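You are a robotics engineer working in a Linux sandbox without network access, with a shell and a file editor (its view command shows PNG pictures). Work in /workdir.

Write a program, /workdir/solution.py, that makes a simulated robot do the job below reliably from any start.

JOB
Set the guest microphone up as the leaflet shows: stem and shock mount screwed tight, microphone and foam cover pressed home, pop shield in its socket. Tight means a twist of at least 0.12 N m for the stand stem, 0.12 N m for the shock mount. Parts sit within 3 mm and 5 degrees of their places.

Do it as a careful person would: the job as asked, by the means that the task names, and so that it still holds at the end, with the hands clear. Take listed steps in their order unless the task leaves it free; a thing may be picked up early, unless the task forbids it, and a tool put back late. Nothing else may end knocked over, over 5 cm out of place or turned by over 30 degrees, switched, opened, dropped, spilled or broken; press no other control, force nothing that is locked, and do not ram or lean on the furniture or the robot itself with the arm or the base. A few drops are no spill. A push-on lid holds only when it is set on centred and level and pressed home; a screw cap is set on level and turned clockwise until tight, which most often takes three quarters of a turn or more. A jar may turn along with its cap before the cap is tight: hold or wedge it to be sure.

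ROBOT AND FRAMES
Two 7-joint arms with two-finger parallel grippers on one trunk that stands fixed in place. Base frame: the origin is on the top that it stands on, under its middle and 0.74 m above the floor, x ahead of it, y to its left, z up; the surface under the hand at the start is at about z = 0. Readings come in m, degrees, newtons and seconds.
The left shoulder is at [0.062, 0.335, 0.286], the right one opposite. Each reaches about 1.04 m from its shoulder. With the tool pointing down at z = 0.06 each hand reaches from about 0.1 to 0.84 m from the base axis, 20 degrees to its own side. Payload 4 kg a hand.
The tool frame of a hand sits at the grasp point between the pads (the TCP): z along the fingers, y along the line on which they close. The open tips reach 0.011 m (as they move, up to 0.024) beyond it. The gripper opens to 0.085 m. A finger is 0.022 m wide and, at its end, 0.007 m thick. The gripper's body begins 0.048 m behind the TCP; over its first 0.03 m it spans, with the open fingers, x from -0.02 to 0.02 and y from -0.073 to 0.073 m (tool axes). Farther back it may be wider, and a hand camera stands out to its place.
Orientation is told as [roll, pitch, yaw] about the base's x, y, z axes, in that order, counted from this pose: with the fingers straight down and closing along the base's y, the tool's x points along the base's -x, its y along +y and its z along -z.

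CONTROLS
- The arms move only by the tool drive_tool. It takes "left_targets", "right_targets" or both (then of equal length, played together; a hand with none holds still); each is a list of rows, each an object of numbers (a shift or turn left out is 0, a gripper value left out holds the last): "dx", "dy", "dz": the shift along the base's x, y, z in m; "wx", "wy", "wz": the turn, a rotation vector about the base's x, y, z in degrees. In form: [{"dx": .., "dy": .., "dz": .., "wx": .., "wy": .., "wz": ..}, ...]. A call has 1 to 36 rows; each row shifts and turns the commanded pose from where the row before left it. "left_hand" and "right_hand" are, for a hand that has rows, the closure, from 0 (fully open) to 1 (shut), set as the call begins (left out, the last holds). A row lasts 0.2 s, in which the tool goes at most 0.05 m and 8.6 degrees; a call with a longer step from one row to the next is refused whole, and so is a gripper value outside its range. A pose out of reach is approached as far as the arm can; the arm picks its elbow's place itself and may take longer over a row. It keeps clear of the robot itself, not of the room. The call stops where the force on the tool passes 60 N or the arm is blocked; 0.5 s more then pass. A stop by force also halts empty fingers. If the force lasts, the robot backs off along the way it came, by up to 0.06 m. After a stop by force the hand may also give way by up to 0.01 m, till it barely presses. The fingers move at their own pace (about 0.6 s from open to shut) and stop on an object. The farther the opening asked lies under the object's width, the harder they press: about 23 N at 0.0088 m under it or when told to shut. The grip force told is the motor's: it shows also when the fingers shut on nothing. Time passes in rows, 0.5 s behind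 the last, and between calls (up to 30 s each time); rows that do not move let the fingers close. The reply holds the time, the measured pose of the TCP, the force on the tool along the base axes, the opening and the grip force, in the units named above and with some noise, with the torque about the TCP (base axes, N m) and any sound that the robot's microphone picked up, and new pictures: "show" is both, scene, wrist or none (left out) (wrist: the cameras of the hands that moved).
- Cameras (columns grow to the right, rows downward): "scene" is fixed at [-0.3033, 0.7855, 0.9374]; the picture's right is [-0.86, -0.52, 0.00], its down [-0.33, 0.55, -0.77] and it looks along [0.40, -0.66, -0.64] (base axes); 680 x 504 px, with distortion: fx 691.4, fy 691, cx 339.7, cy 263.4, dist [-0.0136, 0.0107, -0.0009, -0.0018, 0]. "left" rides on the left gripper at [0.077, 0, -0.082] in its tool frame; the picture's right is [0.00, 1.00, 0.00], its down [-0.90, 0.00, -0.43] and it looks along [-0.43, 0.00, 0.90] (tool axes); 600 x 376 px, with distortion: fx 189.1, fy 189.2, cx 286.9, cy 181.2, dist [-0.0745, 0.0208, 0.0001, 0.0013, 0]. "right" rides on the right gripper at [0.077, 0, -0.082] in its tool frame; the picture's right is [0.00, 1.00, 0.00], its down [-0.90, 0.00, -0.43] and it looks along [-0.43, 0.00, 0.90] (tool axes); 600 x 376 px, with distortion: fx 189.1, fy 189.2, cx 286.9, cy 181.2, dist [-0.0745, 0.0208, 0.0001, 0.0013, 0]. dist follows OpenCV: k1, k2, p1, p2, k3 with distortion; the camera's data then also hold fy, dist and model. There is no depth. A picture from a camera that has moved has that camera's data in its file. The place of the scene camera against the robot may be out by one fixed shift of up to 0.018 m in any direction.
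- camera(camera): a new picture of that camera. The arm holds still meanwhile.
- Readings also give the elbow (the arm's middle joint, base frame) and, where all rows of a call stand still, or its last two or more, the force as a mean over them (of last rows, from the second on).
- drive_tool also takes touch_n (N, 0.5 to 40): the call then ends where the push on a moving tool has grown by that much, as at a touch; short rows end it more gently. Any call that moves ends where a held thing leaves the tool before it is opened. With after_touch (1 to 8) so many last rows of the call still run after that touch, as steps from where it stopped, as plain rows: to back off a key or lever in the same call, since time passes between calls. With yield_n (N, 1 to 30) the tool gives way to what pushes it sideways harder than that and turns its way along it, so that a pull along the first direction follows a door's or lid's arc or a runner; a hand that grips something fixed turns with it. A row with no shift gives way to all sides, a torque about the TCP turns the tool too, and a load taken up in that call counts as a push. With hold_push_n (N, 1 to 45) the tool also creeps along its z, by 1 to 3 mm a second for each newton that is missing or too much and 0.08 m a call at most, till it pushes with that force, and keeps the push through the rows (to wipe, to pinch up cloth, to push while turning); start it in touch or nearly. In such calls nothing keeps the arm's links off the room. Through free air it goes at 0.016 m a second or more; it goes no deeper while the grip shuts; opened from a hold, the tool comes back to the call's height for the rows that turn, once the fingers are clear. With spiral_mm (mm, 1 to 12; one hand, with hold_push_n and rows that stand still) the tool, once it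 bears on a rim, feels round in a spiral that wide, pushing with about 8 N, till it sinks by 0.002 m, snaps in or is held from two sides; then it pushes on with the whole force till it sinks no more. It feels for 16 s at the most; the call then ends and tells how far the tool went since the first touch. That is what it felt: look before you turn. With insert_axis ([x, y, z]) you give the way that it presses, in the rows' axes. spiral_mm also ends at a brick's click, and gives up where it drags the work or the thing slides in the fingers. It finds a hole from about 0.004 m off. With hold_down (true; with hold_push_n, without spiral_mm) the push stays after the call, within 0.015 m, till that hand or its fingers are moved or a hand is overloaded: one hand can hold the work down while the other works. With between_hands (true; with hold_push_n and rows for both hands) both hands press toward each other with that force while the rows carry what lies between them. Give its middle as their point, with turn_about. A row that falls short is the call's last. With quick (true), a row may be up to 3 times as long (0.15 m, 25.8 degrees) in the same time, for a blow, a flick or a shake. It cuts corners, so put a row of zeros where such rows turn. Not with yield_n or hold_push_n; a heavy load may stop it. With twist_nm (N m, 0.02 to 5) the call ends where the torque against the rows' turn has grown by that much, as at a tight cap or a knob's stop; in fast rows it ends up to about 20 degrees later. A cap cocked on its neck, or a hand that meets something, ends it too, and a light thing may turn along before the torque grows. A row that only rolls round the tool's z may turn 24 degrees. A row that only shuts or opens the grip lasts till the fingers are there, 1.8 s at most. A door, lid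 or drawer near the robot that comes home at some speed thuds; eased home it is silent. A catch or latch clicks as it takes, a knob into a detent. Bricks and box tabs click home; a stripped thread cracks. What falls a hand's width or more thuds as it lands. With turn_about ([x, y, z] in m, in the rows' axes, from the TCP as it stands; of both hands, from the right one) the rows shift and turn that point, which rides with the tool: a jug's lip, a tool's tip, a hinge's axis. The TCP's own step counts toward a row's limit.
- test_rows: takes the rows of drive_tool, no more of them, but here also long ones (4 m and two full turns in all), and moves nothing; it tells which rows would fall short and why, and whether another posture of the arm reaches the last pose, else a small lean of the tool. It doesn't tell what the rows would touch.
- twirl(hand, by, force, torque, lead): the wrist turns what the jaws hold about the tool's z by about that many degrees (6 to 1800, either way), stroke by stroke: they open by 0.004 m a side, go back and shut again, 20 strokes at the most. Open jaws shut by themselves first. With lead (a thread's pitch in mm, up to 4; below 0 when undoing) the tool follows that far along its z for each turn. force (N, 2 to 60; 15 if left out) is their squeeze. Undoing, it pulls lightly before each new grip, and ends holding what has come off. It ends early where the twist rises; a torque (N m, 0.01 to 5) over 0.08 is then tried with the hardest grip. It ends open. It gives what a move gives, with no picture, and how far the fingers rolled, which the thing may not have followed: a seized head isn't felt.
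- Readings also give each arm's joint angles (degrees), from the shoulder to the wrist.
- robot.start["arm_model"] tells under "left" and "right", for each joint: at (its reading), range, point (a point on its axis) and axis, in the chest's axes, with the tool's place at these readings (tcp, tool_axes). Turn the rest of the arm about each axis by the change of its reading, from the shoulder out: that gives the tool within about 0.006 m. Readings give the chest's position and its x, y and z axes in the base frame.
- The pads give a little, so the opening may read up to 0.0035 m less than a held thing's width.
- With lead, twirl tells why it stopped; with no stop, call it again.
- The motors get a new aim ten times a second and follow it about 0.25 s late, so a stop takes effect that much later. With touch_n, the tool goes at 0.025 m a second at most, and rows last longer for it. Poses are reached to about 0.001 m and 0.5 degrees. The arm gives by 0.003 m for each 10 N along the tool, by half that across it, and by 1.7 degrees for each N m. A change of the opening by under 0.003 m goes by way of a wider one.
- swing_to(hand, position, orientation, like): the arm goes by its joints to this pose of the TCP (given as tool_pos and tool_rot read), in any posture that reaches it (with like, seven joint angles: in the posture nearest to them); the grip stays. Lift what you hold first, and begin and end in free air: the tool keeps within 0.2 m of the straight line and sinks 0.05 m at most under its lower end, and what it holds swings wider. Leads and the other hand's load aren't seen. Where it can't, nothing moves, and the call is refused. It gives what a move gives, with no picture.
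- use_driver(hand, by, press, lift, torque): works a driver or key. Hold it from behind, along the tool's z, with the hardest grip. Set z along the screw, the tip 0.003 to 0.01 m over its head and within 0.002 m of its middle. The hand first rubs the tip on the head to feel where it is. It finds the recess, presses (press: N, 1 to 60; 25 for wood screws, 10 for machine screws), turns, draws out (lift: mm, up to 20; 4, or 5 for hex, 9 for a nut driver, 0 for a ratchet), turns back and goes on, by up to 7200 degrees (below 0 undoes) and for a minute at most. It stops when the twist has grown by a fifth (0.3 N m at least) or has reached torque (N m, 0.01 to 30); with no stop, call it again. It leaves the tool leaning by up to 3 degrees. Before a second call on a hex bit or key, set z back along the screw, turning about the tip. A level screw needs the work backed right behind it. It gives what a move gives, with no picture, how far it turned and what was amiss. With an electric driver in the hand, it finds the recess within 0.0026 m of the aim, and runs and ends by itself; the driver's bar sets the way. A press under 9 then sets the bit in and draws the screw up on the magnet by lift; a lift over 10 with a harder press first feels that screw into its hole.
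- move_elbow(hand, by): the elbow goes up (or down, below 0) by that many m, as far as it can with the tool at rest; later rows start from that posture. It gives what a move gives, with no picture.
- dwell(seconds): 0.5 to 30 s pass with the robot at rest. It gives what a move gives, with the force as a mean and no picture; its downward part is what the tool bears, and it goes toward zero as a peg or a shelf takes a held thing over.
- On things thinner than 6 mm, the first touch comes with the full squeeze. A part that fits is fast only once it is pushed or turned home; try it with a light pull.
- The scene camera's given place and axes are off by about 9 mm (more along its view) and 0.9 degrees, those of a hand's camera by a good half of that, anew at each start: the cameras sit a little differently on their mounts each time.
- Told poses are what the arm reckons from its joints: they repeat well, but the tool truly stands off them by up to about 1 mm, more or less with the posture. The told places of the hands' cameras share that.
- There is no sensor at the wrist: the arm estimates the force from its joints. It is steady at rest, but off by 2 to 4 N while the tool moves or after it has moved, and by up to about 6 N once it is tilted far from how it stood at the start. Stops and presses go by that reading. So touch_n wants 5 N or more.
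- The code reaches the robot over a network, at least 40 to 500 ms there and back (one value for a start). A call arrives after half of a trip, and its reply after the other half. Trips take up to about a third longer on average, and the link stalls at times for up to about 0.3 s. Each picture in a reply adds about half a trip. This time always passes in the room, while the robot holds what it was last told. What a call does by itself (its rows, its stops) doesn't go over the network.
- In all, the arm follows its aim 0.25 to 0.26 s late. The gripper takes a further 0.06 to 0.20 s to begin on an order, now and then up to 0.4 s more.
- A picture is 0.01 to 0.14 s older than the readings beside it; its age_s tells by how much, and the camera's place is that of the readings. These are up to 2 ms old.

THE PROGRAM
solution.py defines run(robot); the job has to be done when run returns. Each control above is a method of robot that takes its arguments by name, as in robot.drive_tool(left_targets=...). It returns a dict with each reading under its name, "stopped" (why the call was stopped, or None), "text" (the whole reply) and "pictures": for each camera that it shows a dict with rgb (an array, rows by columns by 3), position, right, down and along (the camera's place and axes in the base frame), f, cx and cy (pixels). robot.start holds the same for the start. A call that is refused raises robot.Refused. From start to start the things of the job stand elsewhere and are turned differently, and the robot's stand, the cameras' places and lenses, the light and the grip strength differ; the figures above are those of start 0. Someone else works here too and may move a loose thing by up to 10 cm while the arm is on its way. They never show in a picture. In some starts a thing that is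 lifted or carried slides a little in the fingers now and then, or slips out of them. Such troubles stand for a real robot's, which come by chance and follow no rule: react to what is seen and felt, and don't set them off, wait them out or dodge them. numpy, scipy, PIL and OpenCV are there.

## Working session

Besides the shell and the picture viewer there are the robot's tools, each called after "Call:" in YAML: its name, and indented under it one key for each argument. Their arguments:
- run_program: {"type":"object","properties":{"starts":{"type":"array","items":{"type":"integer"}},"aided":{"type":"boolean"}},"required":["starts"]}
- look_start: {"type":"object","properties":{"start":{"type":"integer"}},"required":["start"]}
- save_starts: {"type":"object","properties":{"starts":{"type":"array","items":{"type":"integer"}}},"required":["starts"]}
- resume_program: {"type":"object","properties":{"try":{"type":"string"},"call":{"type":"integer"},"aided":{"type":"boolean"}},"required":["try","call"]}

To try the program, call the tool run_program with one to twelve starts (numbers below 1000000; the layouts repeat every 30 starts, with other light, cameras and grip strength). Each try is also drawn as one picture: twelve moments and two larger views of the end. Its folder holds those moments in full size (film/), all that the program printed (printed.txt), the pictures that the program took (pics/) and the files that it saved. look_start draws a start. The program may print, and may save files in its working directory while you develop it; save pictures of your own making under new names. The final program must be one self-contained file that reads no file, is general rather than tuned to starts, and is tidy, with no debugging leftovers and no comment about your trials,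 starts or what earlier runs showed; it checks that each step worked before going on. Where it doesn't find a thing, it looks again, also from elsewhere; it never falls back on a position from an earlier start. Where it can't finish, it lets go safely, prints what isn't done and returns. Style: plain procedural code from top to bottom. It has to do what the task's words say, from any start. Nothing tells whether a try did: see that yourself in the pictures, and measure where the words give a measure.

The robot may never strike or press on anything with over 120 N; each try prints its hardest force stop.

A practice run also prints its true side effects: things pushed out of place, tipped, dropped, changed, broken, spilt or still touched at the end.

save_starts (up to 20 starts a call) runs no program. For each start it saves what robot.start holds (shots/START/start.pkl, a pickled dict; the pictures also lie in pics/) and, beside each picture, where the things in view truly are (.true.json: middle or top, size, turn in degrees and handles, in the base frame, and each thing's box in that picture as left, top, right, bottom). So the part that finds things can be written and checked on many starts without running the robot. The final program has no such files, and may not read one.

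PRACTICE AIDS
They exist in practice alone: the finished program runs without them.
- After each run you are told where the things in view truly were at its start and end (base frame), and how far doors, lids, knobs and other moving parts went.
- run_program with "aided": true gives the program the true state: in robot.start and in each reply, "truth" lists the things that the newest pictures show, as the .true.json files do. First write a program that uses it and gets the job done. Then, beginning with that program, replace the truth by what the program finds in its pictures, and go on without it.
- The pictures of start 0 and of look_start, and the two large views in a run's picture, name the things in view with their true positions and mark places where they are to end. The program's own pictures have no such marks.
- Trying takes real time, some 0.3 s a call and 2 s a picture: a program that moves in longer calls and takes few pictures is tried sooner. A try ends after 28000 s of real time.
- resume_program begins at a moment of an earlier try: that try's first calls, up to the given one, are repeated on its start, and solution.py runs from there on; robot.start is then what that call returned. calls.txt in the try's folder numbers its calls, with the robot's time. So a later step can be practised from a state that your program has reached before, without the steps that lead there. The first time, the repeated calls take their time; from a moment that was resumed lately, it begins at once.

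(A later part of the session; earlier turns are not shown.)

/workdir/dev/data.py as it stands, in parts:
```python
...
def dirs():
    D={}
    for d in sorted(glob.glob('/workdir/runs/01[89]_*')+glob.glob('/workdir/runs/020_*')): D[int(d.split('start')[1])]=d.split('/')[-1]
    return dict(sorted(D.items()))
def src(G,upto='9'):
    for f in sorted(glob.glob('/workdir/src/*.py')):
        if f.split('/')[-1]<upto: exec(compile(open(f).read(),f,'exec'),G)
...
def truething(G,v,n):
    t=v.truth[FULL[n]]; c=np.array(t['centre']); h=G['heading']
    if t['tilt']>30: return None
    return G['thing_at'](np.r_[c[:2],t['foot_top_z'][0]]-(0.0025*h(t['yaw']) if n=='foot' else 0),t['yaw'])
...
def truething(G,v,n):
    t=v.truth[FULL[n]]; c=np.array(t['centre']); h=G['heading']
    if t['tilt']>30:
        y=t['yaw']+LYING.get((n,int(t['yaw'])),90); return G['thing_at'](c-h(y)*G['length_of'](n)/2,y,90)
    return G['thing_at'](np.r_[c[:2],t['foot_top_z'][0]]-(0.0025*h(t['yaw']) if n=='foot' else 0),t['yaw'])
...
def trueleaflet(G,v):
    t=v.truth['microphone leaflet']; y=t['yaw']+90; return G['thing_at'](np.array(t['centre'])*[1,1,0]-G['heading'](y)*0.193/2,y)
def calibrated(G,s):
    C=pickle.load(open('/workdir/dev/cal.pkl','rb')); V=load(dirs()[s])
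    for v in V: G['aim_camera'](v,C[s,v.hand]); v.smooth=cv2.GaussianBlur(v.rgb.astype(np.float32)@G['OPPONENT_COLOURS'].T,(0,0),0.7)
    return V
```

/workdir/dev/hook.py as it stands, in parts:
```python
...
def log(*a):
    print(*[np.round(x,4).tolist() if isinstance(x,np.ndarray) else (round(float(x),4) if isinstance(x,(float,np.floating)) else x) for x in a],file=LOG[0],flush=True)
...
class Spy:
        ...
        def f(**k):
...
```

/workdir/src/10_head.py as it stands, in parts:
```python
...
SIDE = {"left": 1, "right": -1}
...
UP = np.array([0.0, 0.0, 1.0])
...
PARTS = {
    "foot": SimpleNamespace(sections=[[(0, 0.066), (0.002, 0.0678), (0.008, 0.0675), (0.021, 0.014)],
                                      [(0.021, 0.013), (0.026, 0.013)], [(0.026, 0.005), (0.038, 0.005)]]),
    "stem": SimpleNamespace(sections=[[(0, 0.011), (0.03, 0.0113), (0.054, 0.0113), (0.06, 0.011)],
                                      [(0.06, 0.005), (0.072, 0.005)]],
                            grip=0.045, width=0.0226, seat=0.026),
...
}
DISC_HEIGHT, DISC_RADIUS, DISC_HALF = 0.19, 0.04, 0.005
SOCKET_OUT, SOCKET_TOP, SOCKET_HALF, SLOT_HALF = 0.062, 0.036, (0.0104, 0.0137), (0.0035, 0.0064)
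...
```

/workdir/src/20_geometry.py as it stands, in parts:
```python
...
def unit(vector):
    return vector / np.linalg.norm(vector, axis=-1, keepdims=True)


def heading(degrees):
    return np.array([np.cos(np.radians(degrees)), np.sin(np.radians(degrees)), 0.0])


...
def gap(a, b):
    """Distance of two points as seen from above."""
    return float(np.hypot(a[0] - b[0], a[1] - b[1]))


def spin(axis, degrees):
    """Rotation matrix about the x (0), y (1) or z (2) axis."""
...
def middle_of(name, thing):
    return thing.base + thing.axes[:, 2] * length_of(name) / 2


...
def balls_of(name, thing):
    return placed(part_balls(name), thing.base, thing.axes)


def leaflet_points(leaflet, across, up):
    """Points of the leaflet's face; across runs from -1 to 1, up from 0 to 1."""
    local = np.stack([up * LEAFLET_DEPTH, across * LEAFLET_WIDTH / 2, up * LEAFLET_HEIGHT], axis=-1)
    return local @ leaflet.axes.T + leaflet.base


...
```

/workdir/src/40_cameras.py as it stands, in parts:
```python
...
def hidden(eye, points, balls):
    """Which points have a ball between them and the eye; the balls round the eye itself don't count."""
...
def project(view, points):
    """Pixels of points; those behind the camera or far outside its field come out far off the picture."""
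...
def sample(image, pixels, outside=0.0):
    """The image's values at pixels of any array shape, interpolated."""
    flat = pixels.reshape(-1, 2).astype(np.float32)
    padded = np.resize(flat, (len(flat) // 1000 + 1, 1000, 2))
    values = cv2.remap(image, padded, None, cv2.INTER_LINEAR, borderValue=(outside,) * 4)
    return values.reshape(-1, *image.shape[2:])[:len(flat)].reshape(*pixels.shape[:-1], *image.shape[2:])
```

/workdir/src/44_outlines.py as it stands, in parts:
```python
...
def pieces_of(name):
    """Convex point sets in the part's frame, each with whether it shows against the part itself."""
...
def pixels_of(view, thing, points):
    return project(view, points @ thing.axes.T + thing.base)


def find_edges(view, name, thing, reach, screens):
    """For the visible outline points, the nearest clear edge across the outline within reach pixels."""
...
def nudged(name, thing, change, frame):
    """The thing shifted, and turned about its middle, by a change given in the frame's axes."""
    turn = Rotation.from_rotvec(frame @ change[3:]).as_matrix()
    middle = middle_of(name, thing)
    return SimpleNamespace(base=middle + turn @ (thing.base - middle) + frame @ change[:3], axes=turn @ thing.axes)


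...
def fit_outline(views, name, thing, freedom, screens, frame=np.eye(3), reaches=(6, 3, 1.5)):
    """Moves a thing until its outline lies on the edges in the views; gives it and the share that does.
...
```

View /workdir/pics/a.png

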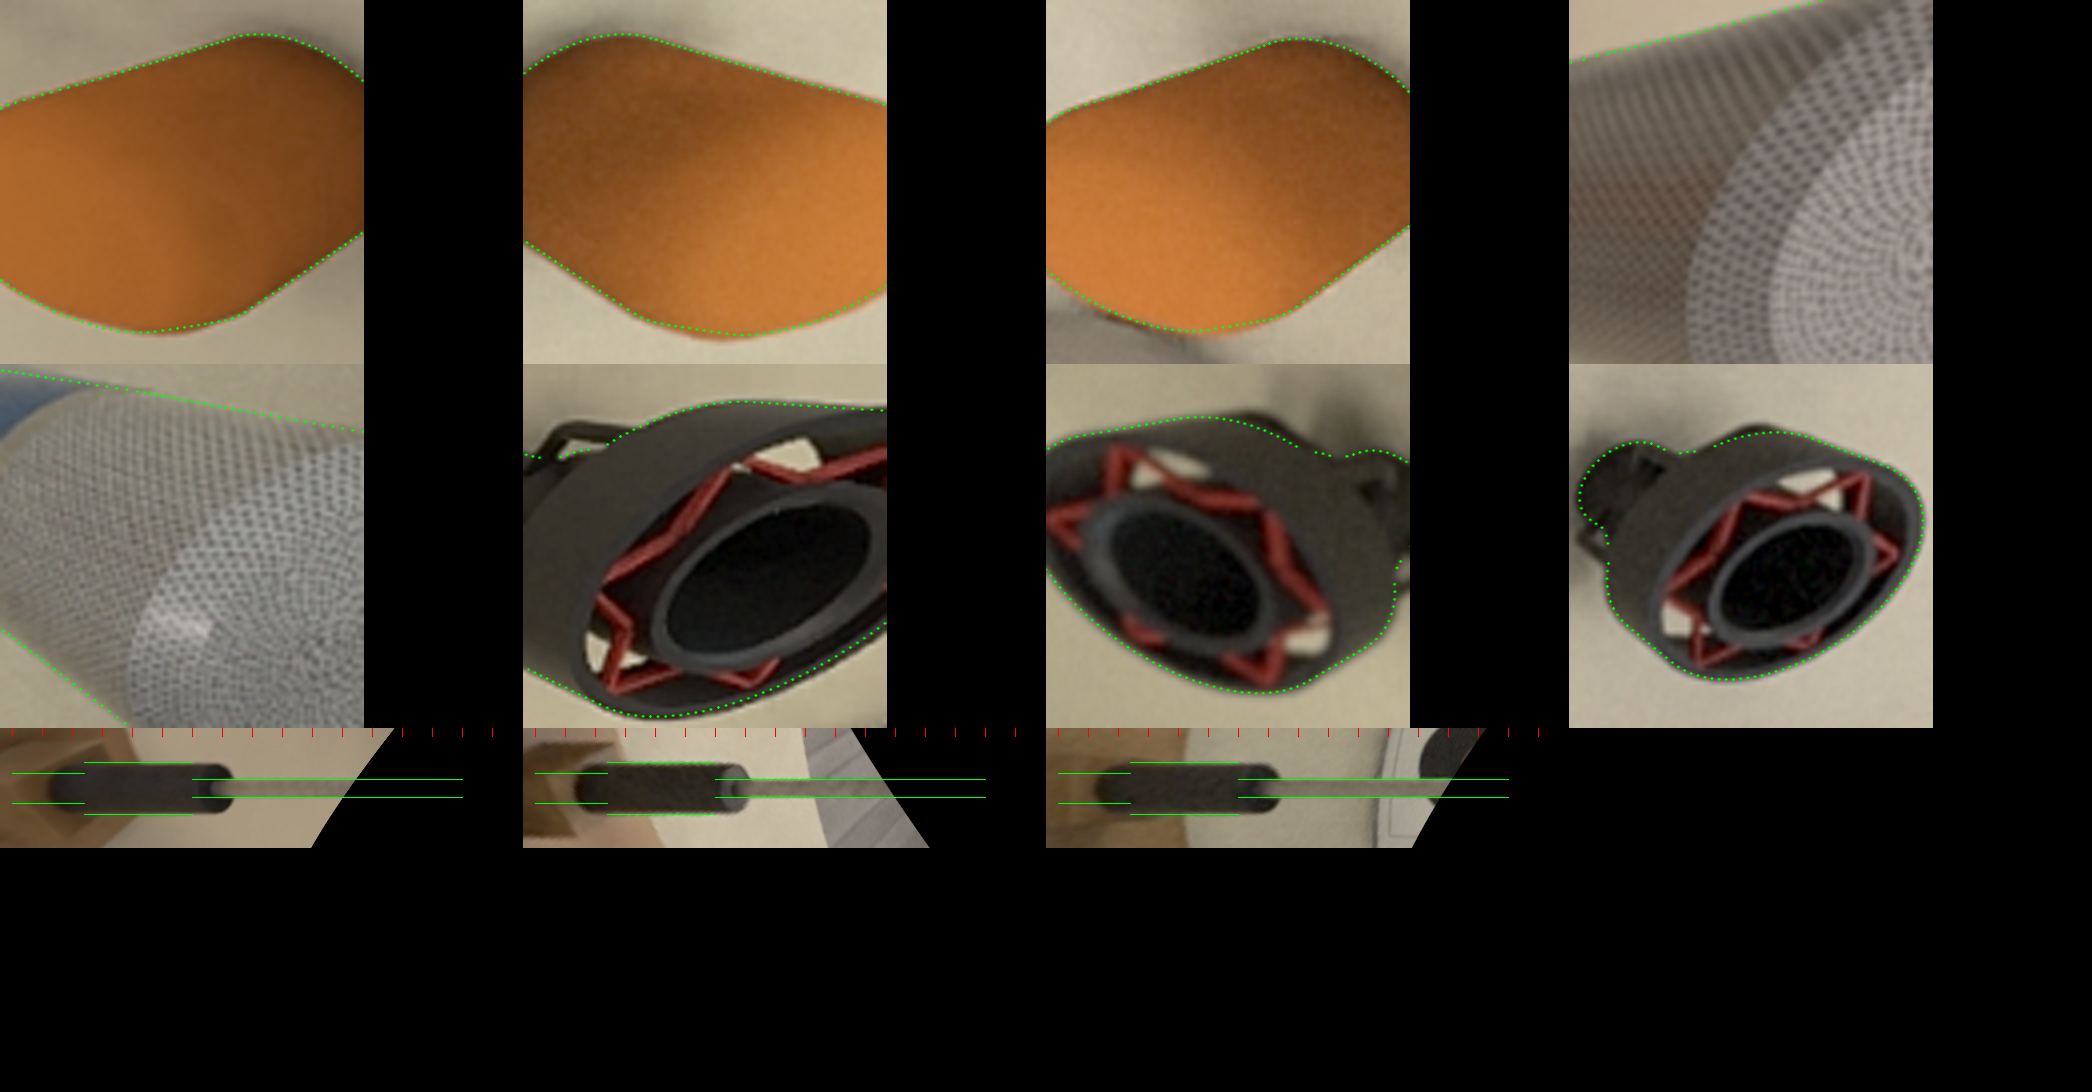

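```bash
cd /workdir && cat > dev/shape2.py <<'E'
import sys; sys.path.insert(0,'/workdir/dev'); from data import *; src(globals()); G=globals()
np.set_printoptions(precision=2,suppress=True,linewidth=200)
Z=np.zeros((0,4)); ALL={s:calibrated(G,s) for s in dirs()}
PARTS['foam'].sections=[[(0,.0265),(.004,.027),(.038,.027),(.046,.0255),(.051,.021),(.054,.012)]]
for n in ('foam','mic','mount','stem','shield'):
  secs=[np.array(x,float) for x in PARTS[n].sections]
  if n=='shield': secs=[np.array([(0.19-.04,0.04),(0,0.005)])]
  S=[]
  for s,V in ALL.items():
    ref=[v for v in V if v.tag==n]
    if not ref: continue
    t=truething(G,ref[-1],n); vs=[]
    for v in V:
        u=project(v,middle_of(n,t))
        if v.hand==ref[0].hand and gap(truething(G,v,n).base,t.base)<0.002 and 20<u[0]<580 and 10<u[1]<260 and np.linalg.norm(v.place-middle_of(n,t))<0.3: vs.append(v)
    if len(vs)>1: S.append(NS(views=vs,t=t,s=s))
  for it in range(4):
    if n=='shield': G['DISC_RADIUS']=secs[0][0,1]; G['DISC_HEIGHT']=secs[0][0,0]+.04; G['DISC_HALF']=secs[0][1,1]
    else: PARTS[n].sections=[x.tolist() for x in secs]
    pieces_of.cache_clear(); N=sum(x.size for x in secs); H=np.eye(N)/0.0003**2; g=np.zeros(N); tot=[]
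    def field(p):
        F=np.zeros((N,len(p),3)); r=np.hypot(p[:,0],p[:,1]); rad=p*[1,1,0]/r[:,None]
        if n=='shield':
            d=p[:,2]>0.149; F[0,:,2]=d; F[1]=unit((p-DISC_HEIGHT*UP)*[0,1,1])*d[:,None]; F[3,:,0]=d*p[:,0]/DISC_HALF; return F
        which=np.argmin([np.abs(np.interp(np.clip(p[:,2],x[0,0],x[-1,0]),*x.T)-r)+np.abs(np.clip(p[:,2],x[0,0],x[-1,0])-p[:,2]) for x in secs],0); k=0
        for i,x in enumerate(secs):
            for j in range(len(x)):
                w=np.interp(p[:,2],x[:,0],np.eye(len(x))[j])*(which==i); F[k,:,2]=w; F[k+1]=rad*w[:,None]; k+=2
        return F
    for c in S:
        ly=c.t.axes[2,2]<0.5; fr=np.array([.003,.003,0,0,0,3*(ly or n=='shield')])
        c.f=fit_outline(c.views,n,c.t,fr,Z); ed=[find_edges(v,n,c.f,1.5,v.robot) for v in c.views]; Fs=[field(e.points) for e in ed]
        def res(x,k=None): return np.concatenate([((pixels_of(v,nudged(n,c.f,x,np.eye(3)),e.points+(0 if k is None else 1e-5*F[k]))-e.targets)*e.normals).sum(1) for v,e,F in zip(c.views,ed,Fs)])
        r=res(np.zeros(6)); w=np.concatenate([e.weight for e in ed])/np.sqrt(1+(r/0.5)**2)/0.5/3; tot.append(r[w>0.1])
        A=np.array([(res(1e-5*e)-r)/1e-5 for e in np.eye(6)[:2]]).T*w[:,None]; B=np.array([(res(np.zeros(6),k)-r)/1e-5 for k in range(N)]).T*w[:,None]; r=r*w
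        Ai=np.linalg.inv(A.T@A+np.eye(2)); H+=B.T@B-B.T@A@Ai@A.T@B; g+=B.T@r-B.T@A@Ai@A.T@r
    d=-np.linalg.solve(H,g); k=0
    for x in secs: x+=d[k:k+x.size].reshape(-1,2); k+=x.size
  print(n,len(S),[(x*1000).round(1).tolist() for x in secs],np.median(np.abs(np.concatenate(tot))).round(2))
  E=np.array([(c.f.base-c.t.base)[:2]*1000 for c in S]); one=np.array([(fit_outline([v],n,c.f,(.003,.003,0,0,0,0),Z).base-c.f.base)[:2]*1000 for c in S for v in c.views if v.tag==n])
  print('  err',E.std(0),np.abs(E).max(),'single',one.std(0),np.abs(one).max(),'match',np.percentile([m for c in S for m,v in zip(c.f.match,c.views) if v.tag==n],[0,10,50]))
E
time python dev/shape2.py
```

```text
foam 25 [[[1.6, 26.6], [3.7, 27.0], [40.0, 27.0], [46.4, 25.3], [50.6, 21.0], [54.0, 12.0]]] 0.18
  err [1.08 0.83] 2.1779781558895484 single [0.15 0.13] 0.3637748238574656 match [0.95 1.   1.  ]
mic 26 [[[0.6, 12.4], [30.0, 12.3]], [[30.4, 11.4], [41.5, 18.3], [74.9, 18.8], [111.4, 18.9], [115.5, 15.3]]] 0.25
  err [1.13 0.87] 2.3683987251246763 single [0.19 0.22] 0.8840253989138291 match [0.75 0.87 1.  ]
mount 25 [[[0.3, 12.7], [16.0, 12.2]], [[15.9, 16.0], [48.0, 15.9]], [[31.4, 27.1], [46.1, 27.3]]] 0.2
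  err [0.91 0.66] 2.1004913989242646 single [0.17 0.15] 0.5118286715989628 match [0.69 0.93 1.  ]
stem 26 [[[0.3, 11.2], [30.2, 11.6], [53.4, 11.6], [59.9, 11.1]], [[60.0, 4.2], [71.3, 5.1]]] 0.29
  err [0.95 0.98] 2.5892048415891433 single [0.21 0.19] 0.6820563180277572 match [0.53 0.7  0.92]
shield 26 [[[150.4, 39.7], [0.0, 4.9]]] 0.21
  err [1.12 1.22] 2.459338281469603 single [0.19 0.19] 0.8144450148151183 match [0.86 0.94 0.99]
real	0m45.566s
user	0m42.650s
sys	0m3.104s
```

```bash
cd /workdir && python - <<'E'
p='src/10_head.py'; s=open(p).read()
a=s.index('    "stem": SimpleNamespace(sections'); b=s.index('DISC_HEIGHT, DISC')
s=s[:a]+'''    "stem": SimpleNamespace(sections=[[(0, 0.0112), (0.03, 0.0115), (0.054, 0.0115), (0.06, 0.0111)],
                                      [(0.06, 0.005), (0.072, 0.005)]],
                            grip=0.045, width=0.0226, seat=0.026),
    "mount": SimpleNamespace(sections=[[(0, 0.0124), (0.016, 0.0124)], [(0.016, 0.016), (0.048, 0.016)],
                                       [(0.0317, 0.0272), (0.046, 0.0272)]],
                             grip=0.038, width=0.054, seat=0.086),
    "mic": SimpleNamespace(sections=[[(0, 0.0123), (0.03, 0.0123)],
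                                     [(0.03, 0.012), (0.0415, 0.0183), (0.075, 0.0188), (0.1114, 0.0188), (0.115, 0.0157)]],
                           grip=0.095, width=0.0373, seat=0.1065),
    "foam": SimpleNamespace(sections=[[(0, 0.0264), (0.003, 0.027), (0.04, 0.027), (0.0464, 0.0253), (0.0506, 0.021),
                                       (0.054, 0.012)]],
                            grip=0.034, width=0.054, seat=0.182),
    "shield": SimpleNamespace(sections=[[(0, 0.005), (0.024, 0.005)], [(0.024, 0.0083), (0.064, 0.0083)],
                                        [(0.064, 0.003), (0.15, 0.003)]],
                              grip=0.202, width=0.01, seat=0.012),
}
'''+s[b:]
open(p,'w').write(s)
E
cat > dev/col.py <<'E'
import sys; sys.path.insert(0,'/workdir/dev'); from data import *; src(globals()); G=globals()
np.set_printoptions(precision=2,suppress=True,linewidth=200)
rng=np.random.default_rng(0); D={}; TC=[]
def feat(c): c=np.log(c+3.); return np.stack([c.mean(-1),c[...,0]-c[...,1],c[...,1]-c[...,2]],-1)
for s in dirs():
    V=calibrated(G,s); L=trueleaflet(G,V[0]); face=leaflet_points(L,*np.meshgrid(np.linspace(-1,1,18),np.linspace(0,1,14))).reshape(-1,3); face=np.c_[face,np.full(len(face),.025)]
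    for h in SIDE:
      ref=None; row=[]
      for v in V:
        if v.hand!=h: continue
        F=feat(cv2.GaussianBlur(v.rgb.astype(np.float32),(0,0),0.7)); T={n:truething(G,v,n) for n in PARTS}; B={n:balls_of(n,T[n]) for n in T}
        rob=v.robot+[0,0,0,.004]
        def get(P,skip=None,grow=0.002):
            u=project(v,P); ok=((u>3)&(u<(596,372))).all(1)&~hidden(v.place,P,np.vstack([rob,face]+[B[n]+[0,0,0,grow] for n in B if n!=skip])); return sample(F,u[ok])
        P=np.c_[rng.uniform(.05,.45,1500),rng.uniform(-.33,.33,1500),np.zeros(1500)]; bo=[]
        for b in('peg board','parts block'):
            t=v.truth[b]; c=np.array(t['centre'])*[1,1,0]; R=spin(2,t['yaw']); P=P[(np.abs((P-c)@R)[:,:2]>(.1,.06)).any(1)]; bo.append(c+np.c_[rng.uniform(-.08,.08,40),rng.uniform(-.035,.035,40),np.full(40,.012)]@R.T)
        if s==15: P=P[P@heading(-43)<.4]
        tb=get(P,grow=.006)
        if ref is None: ref=np.median(tb,0); TC.append(ref)
        if len(tb)>30: row.append((np.median(tb,0)-ref)[0])
        add=lambda k,x:D.setdefault(k,[]).append(x-ref)
        add('table',tb[:100]); add('wood',get(np.vstack(bo)))
        for k,n,z0,z1 in (('foot','foot',.005,.01),('stem','stem',.005,.055),('mount','mount',.03,.044),('mesh','mic',.085,.11),('blue','mic',.01,.06),('foam','foam',.01,.045),('disc','shield',.18,.2)):
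            r=.03 if n=='foot' else .004
            add(k,get(np.c_[rng.uniform(-r,r,(20,2)),rng.uniform(z0,z1,20)]@T[n].axes.T+T[n].base,n))
      if s<4: print(s,h,np.array(row))
print('table ref',np.percentile(TC,[0,50,100],axis=0).tolist())
for k in D: X=np.vstack(D[k]); print(f'{k:6s}',*[np.percentile(X[:,i],[1,10,50,90,99]) for i in range(3)])
pickle.dump({k:np.vstack(D[k]) for k in D},open('/workdir/dev/col.pkl','wb'))
im=np.full((500,1400,3),255,np.uint8); cols=dict(table=(0,200,200),wood=(0,80,160),foot=(0,0,0),stem=(255,0,255),mount=(0,0,255),mesh=(0,180,0),blue=(255,0,0),foam=(0,140,255),disc=(120,120,120))
for k in D:
    X=np.vstack(D[k]); X=X[rng.permutation(len(X))[:1200]]
    for x in X: cv2.circle(im,(int(350+x[2]*300),int(60-x[0]*200)),1,cols[k],-1); cv2.circle(im,(int(1050+x[2]*300),int(280-x[1]*330)),1,cols[k],-1)
cv2.imwrite('/workdir/pics/a.png',im)
E
time python dev/col.py
```

```text
0 left [ 0.    0.05  0.06  0.02 -0.12 -0.1  -0.17  0.04 -0.   -0.03  0.02  0.   -0.07 -0.08]
0 right [ 0.   -0.09 -0.05 -0.06  0.06 -0.14 -0.1   0.04 -0.07  0.02  0.    0.03]Traceback (most recent call last):
  File "/workdir/dev/col.py", line 17, in <module>
    t=v.truth[b]; c=np.array(t['centre'])*[1,1,0]; R=spin(2,t['yaw']); P=P[(np.abs((P-c)@R)[:,:2]>(.1,.06)).any(1)]; bo.append(c+np.c_[rng.uniform(-.08,.08,40),rng.uniform(-.035,.035,40),np.full(40,.012)]@R.T)
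      ~~~~~~~^^^
KeyError: 'parts block'

real	0m1.536s
user	0m1.914s
sys	0m0.290s
```

View /workdir/pics/a.png

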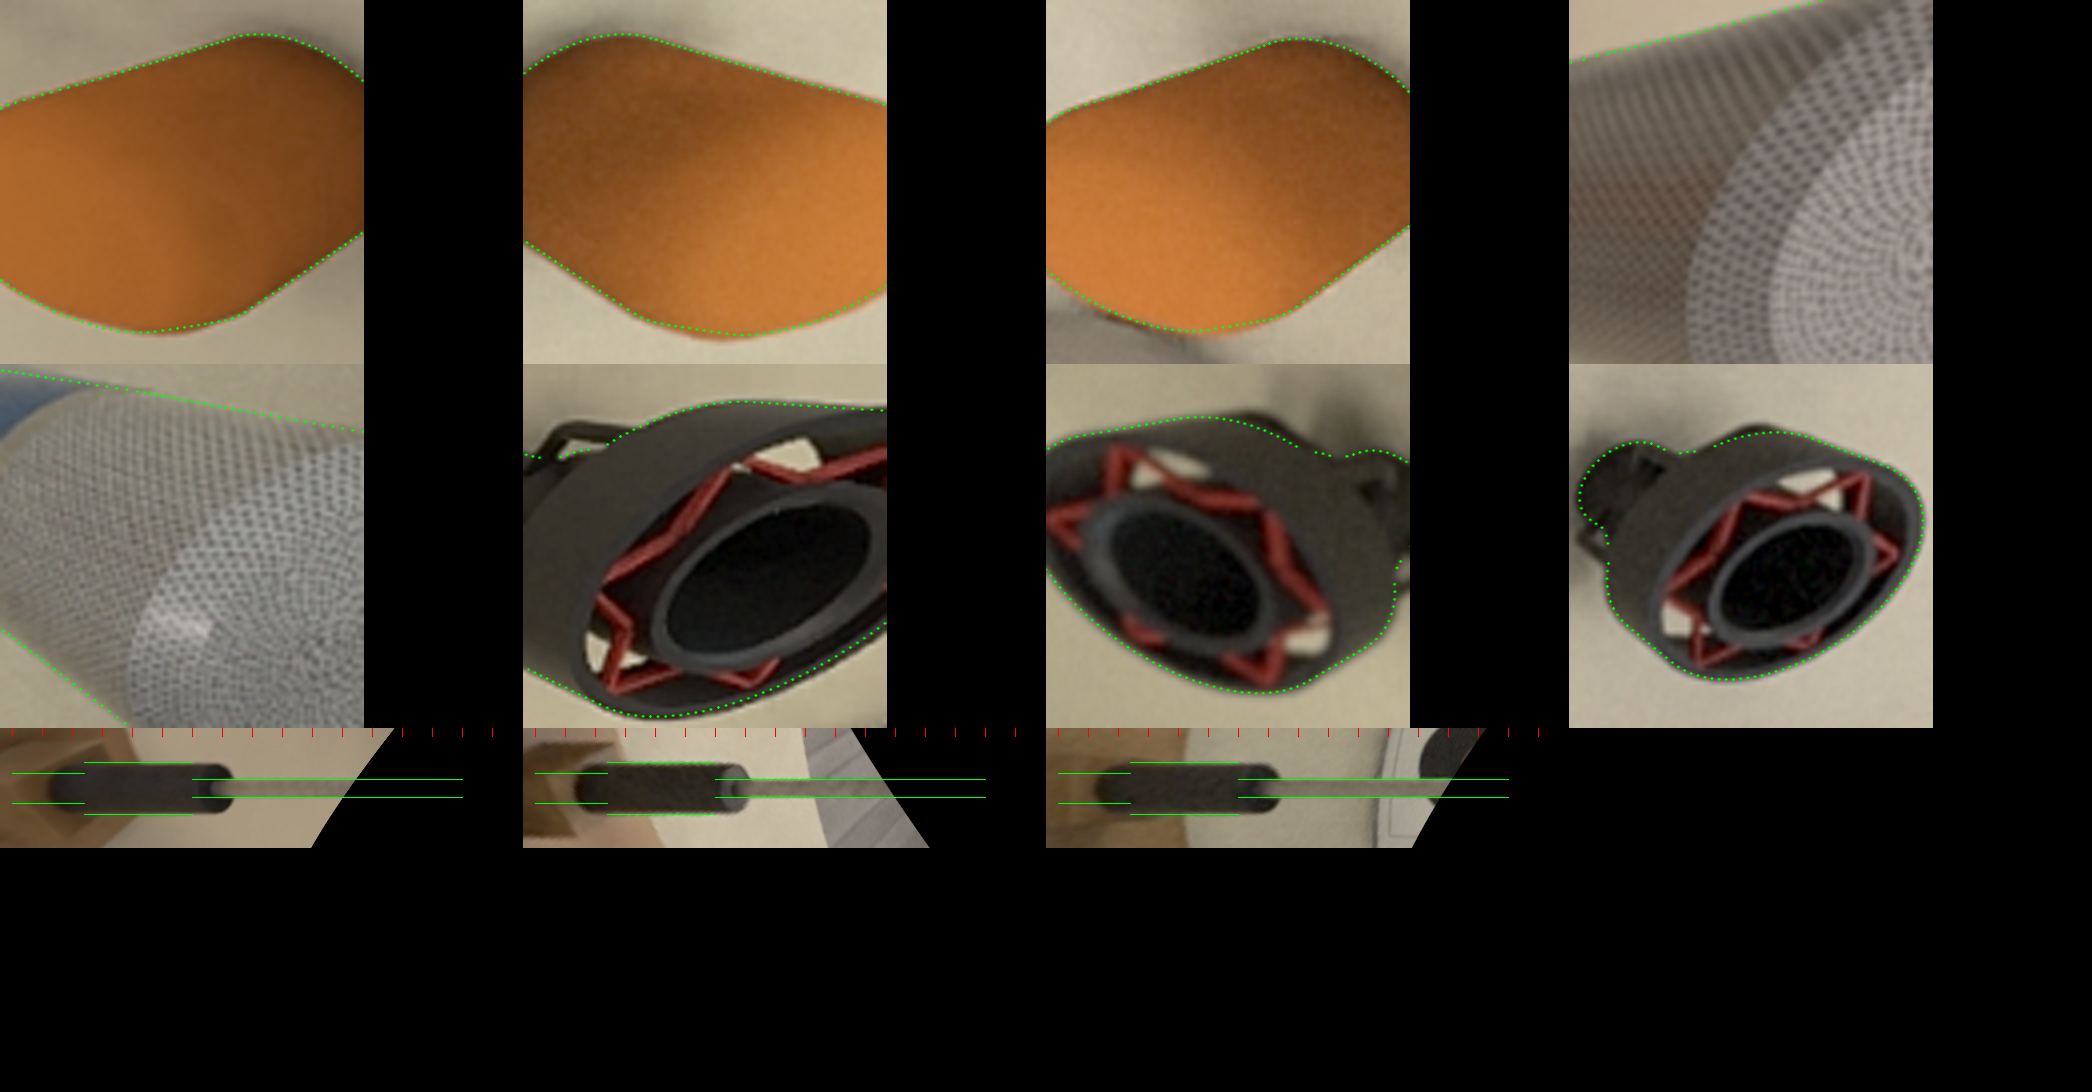

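```bash
cd /workdir && python - <<'E'
p='dev/data.py'; s=open(p).read()
s=s.replace("    for v in V: G['aim_camera']","    for v in V[::-1]: v.truth={**V[-1].truth,**v.truth}\n    for v in V: G['aim_camera']")
open(p,'w').write(s)
E
sed -i 's/if s<4: print/if s<1: print/' dev/col.py; time python dev/col.py
```

```text
0 left [ 0.    0.05  0.06  0.02 -0.12 -0.1  -0.17  0.04 -0.   -0.03  0.02  0.   -0.07 -0.08]
0 right [ 0.   -0.09 -0.05 -0.06  0.06 -0.14 -0.1   0.04 -0.07  0.02  0.    0.03]
table ref [[4.744656562805176, 0.011058950796723366, 0.1592322587966919], [4.988616704940796, 0.08346160128712654, 0.20777611434459686], [5.329381942749023, 0.19436927139759064, 0.27948495745658875]]
table  [-0.61 -0.23 -0.01  0.13  0.24] [-0.02 -0.01  0.    0.01  0.03] [-0.04 -0.02 -0.    0.02  0.03]
wood   [-1.93 -1.08 -0.63 -0.35 -0.14] [0.1  0.2  0.24 0.29 0.39] [-0.04  0.17  0.28  0.35  0.63]
foot   [-2.03 -1.66 -1.36 -1.1  -0.67] [-0.1  -0.08 -0.05 -0.02  0.01] [-0.25 -0.22 -0.19 -0.15 -0.11]
stem   [-1.15 -0.92 -0.65 -0.38 -0.18] [-0.09 -0.04 -0.01  0.02  0.1 ] [-0.19 -0.14 -0.03  0.02  0.08]
mount  [-3.81 -3.51 -2.76 -1.65 -1.2 ] [-0.25 -0.13 -0.01  0.62  1.19] [-0.42 -0.28 -0.17 -0.06  0.06]
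mesh   [-0.95 -0.71 -0.38 -0.16 -0.01] [-0.08 -0.07 -0.05 -0.03  0.01] [-0.2  -0.19 -0.17 -0.11 -0.04]
blue   [-1.5  -1.25 -0.87 -0.34 -0.15] [-0.62 -0.42 -0.17 -0.02  0.03] [-0.59 -0.49 -0.25 -0.07  0.  ]
foam   [-1.38 -1.12 -0.82 -0.58 -0.45] [0.58 0.6  0.62 0.65 0.67] [0.72 0.77 0.83 0.91 1.  ]
disc   [-2.15 -1.89 -1.5  -0.94 -0.62] [-0.11 -0.07 -0.04  0.01  0.16] [-0.22 -0.18 -0.14 -0.05  0.09]
real	0m14.942s
user	0m26.561s
sys	0m0.388s
```

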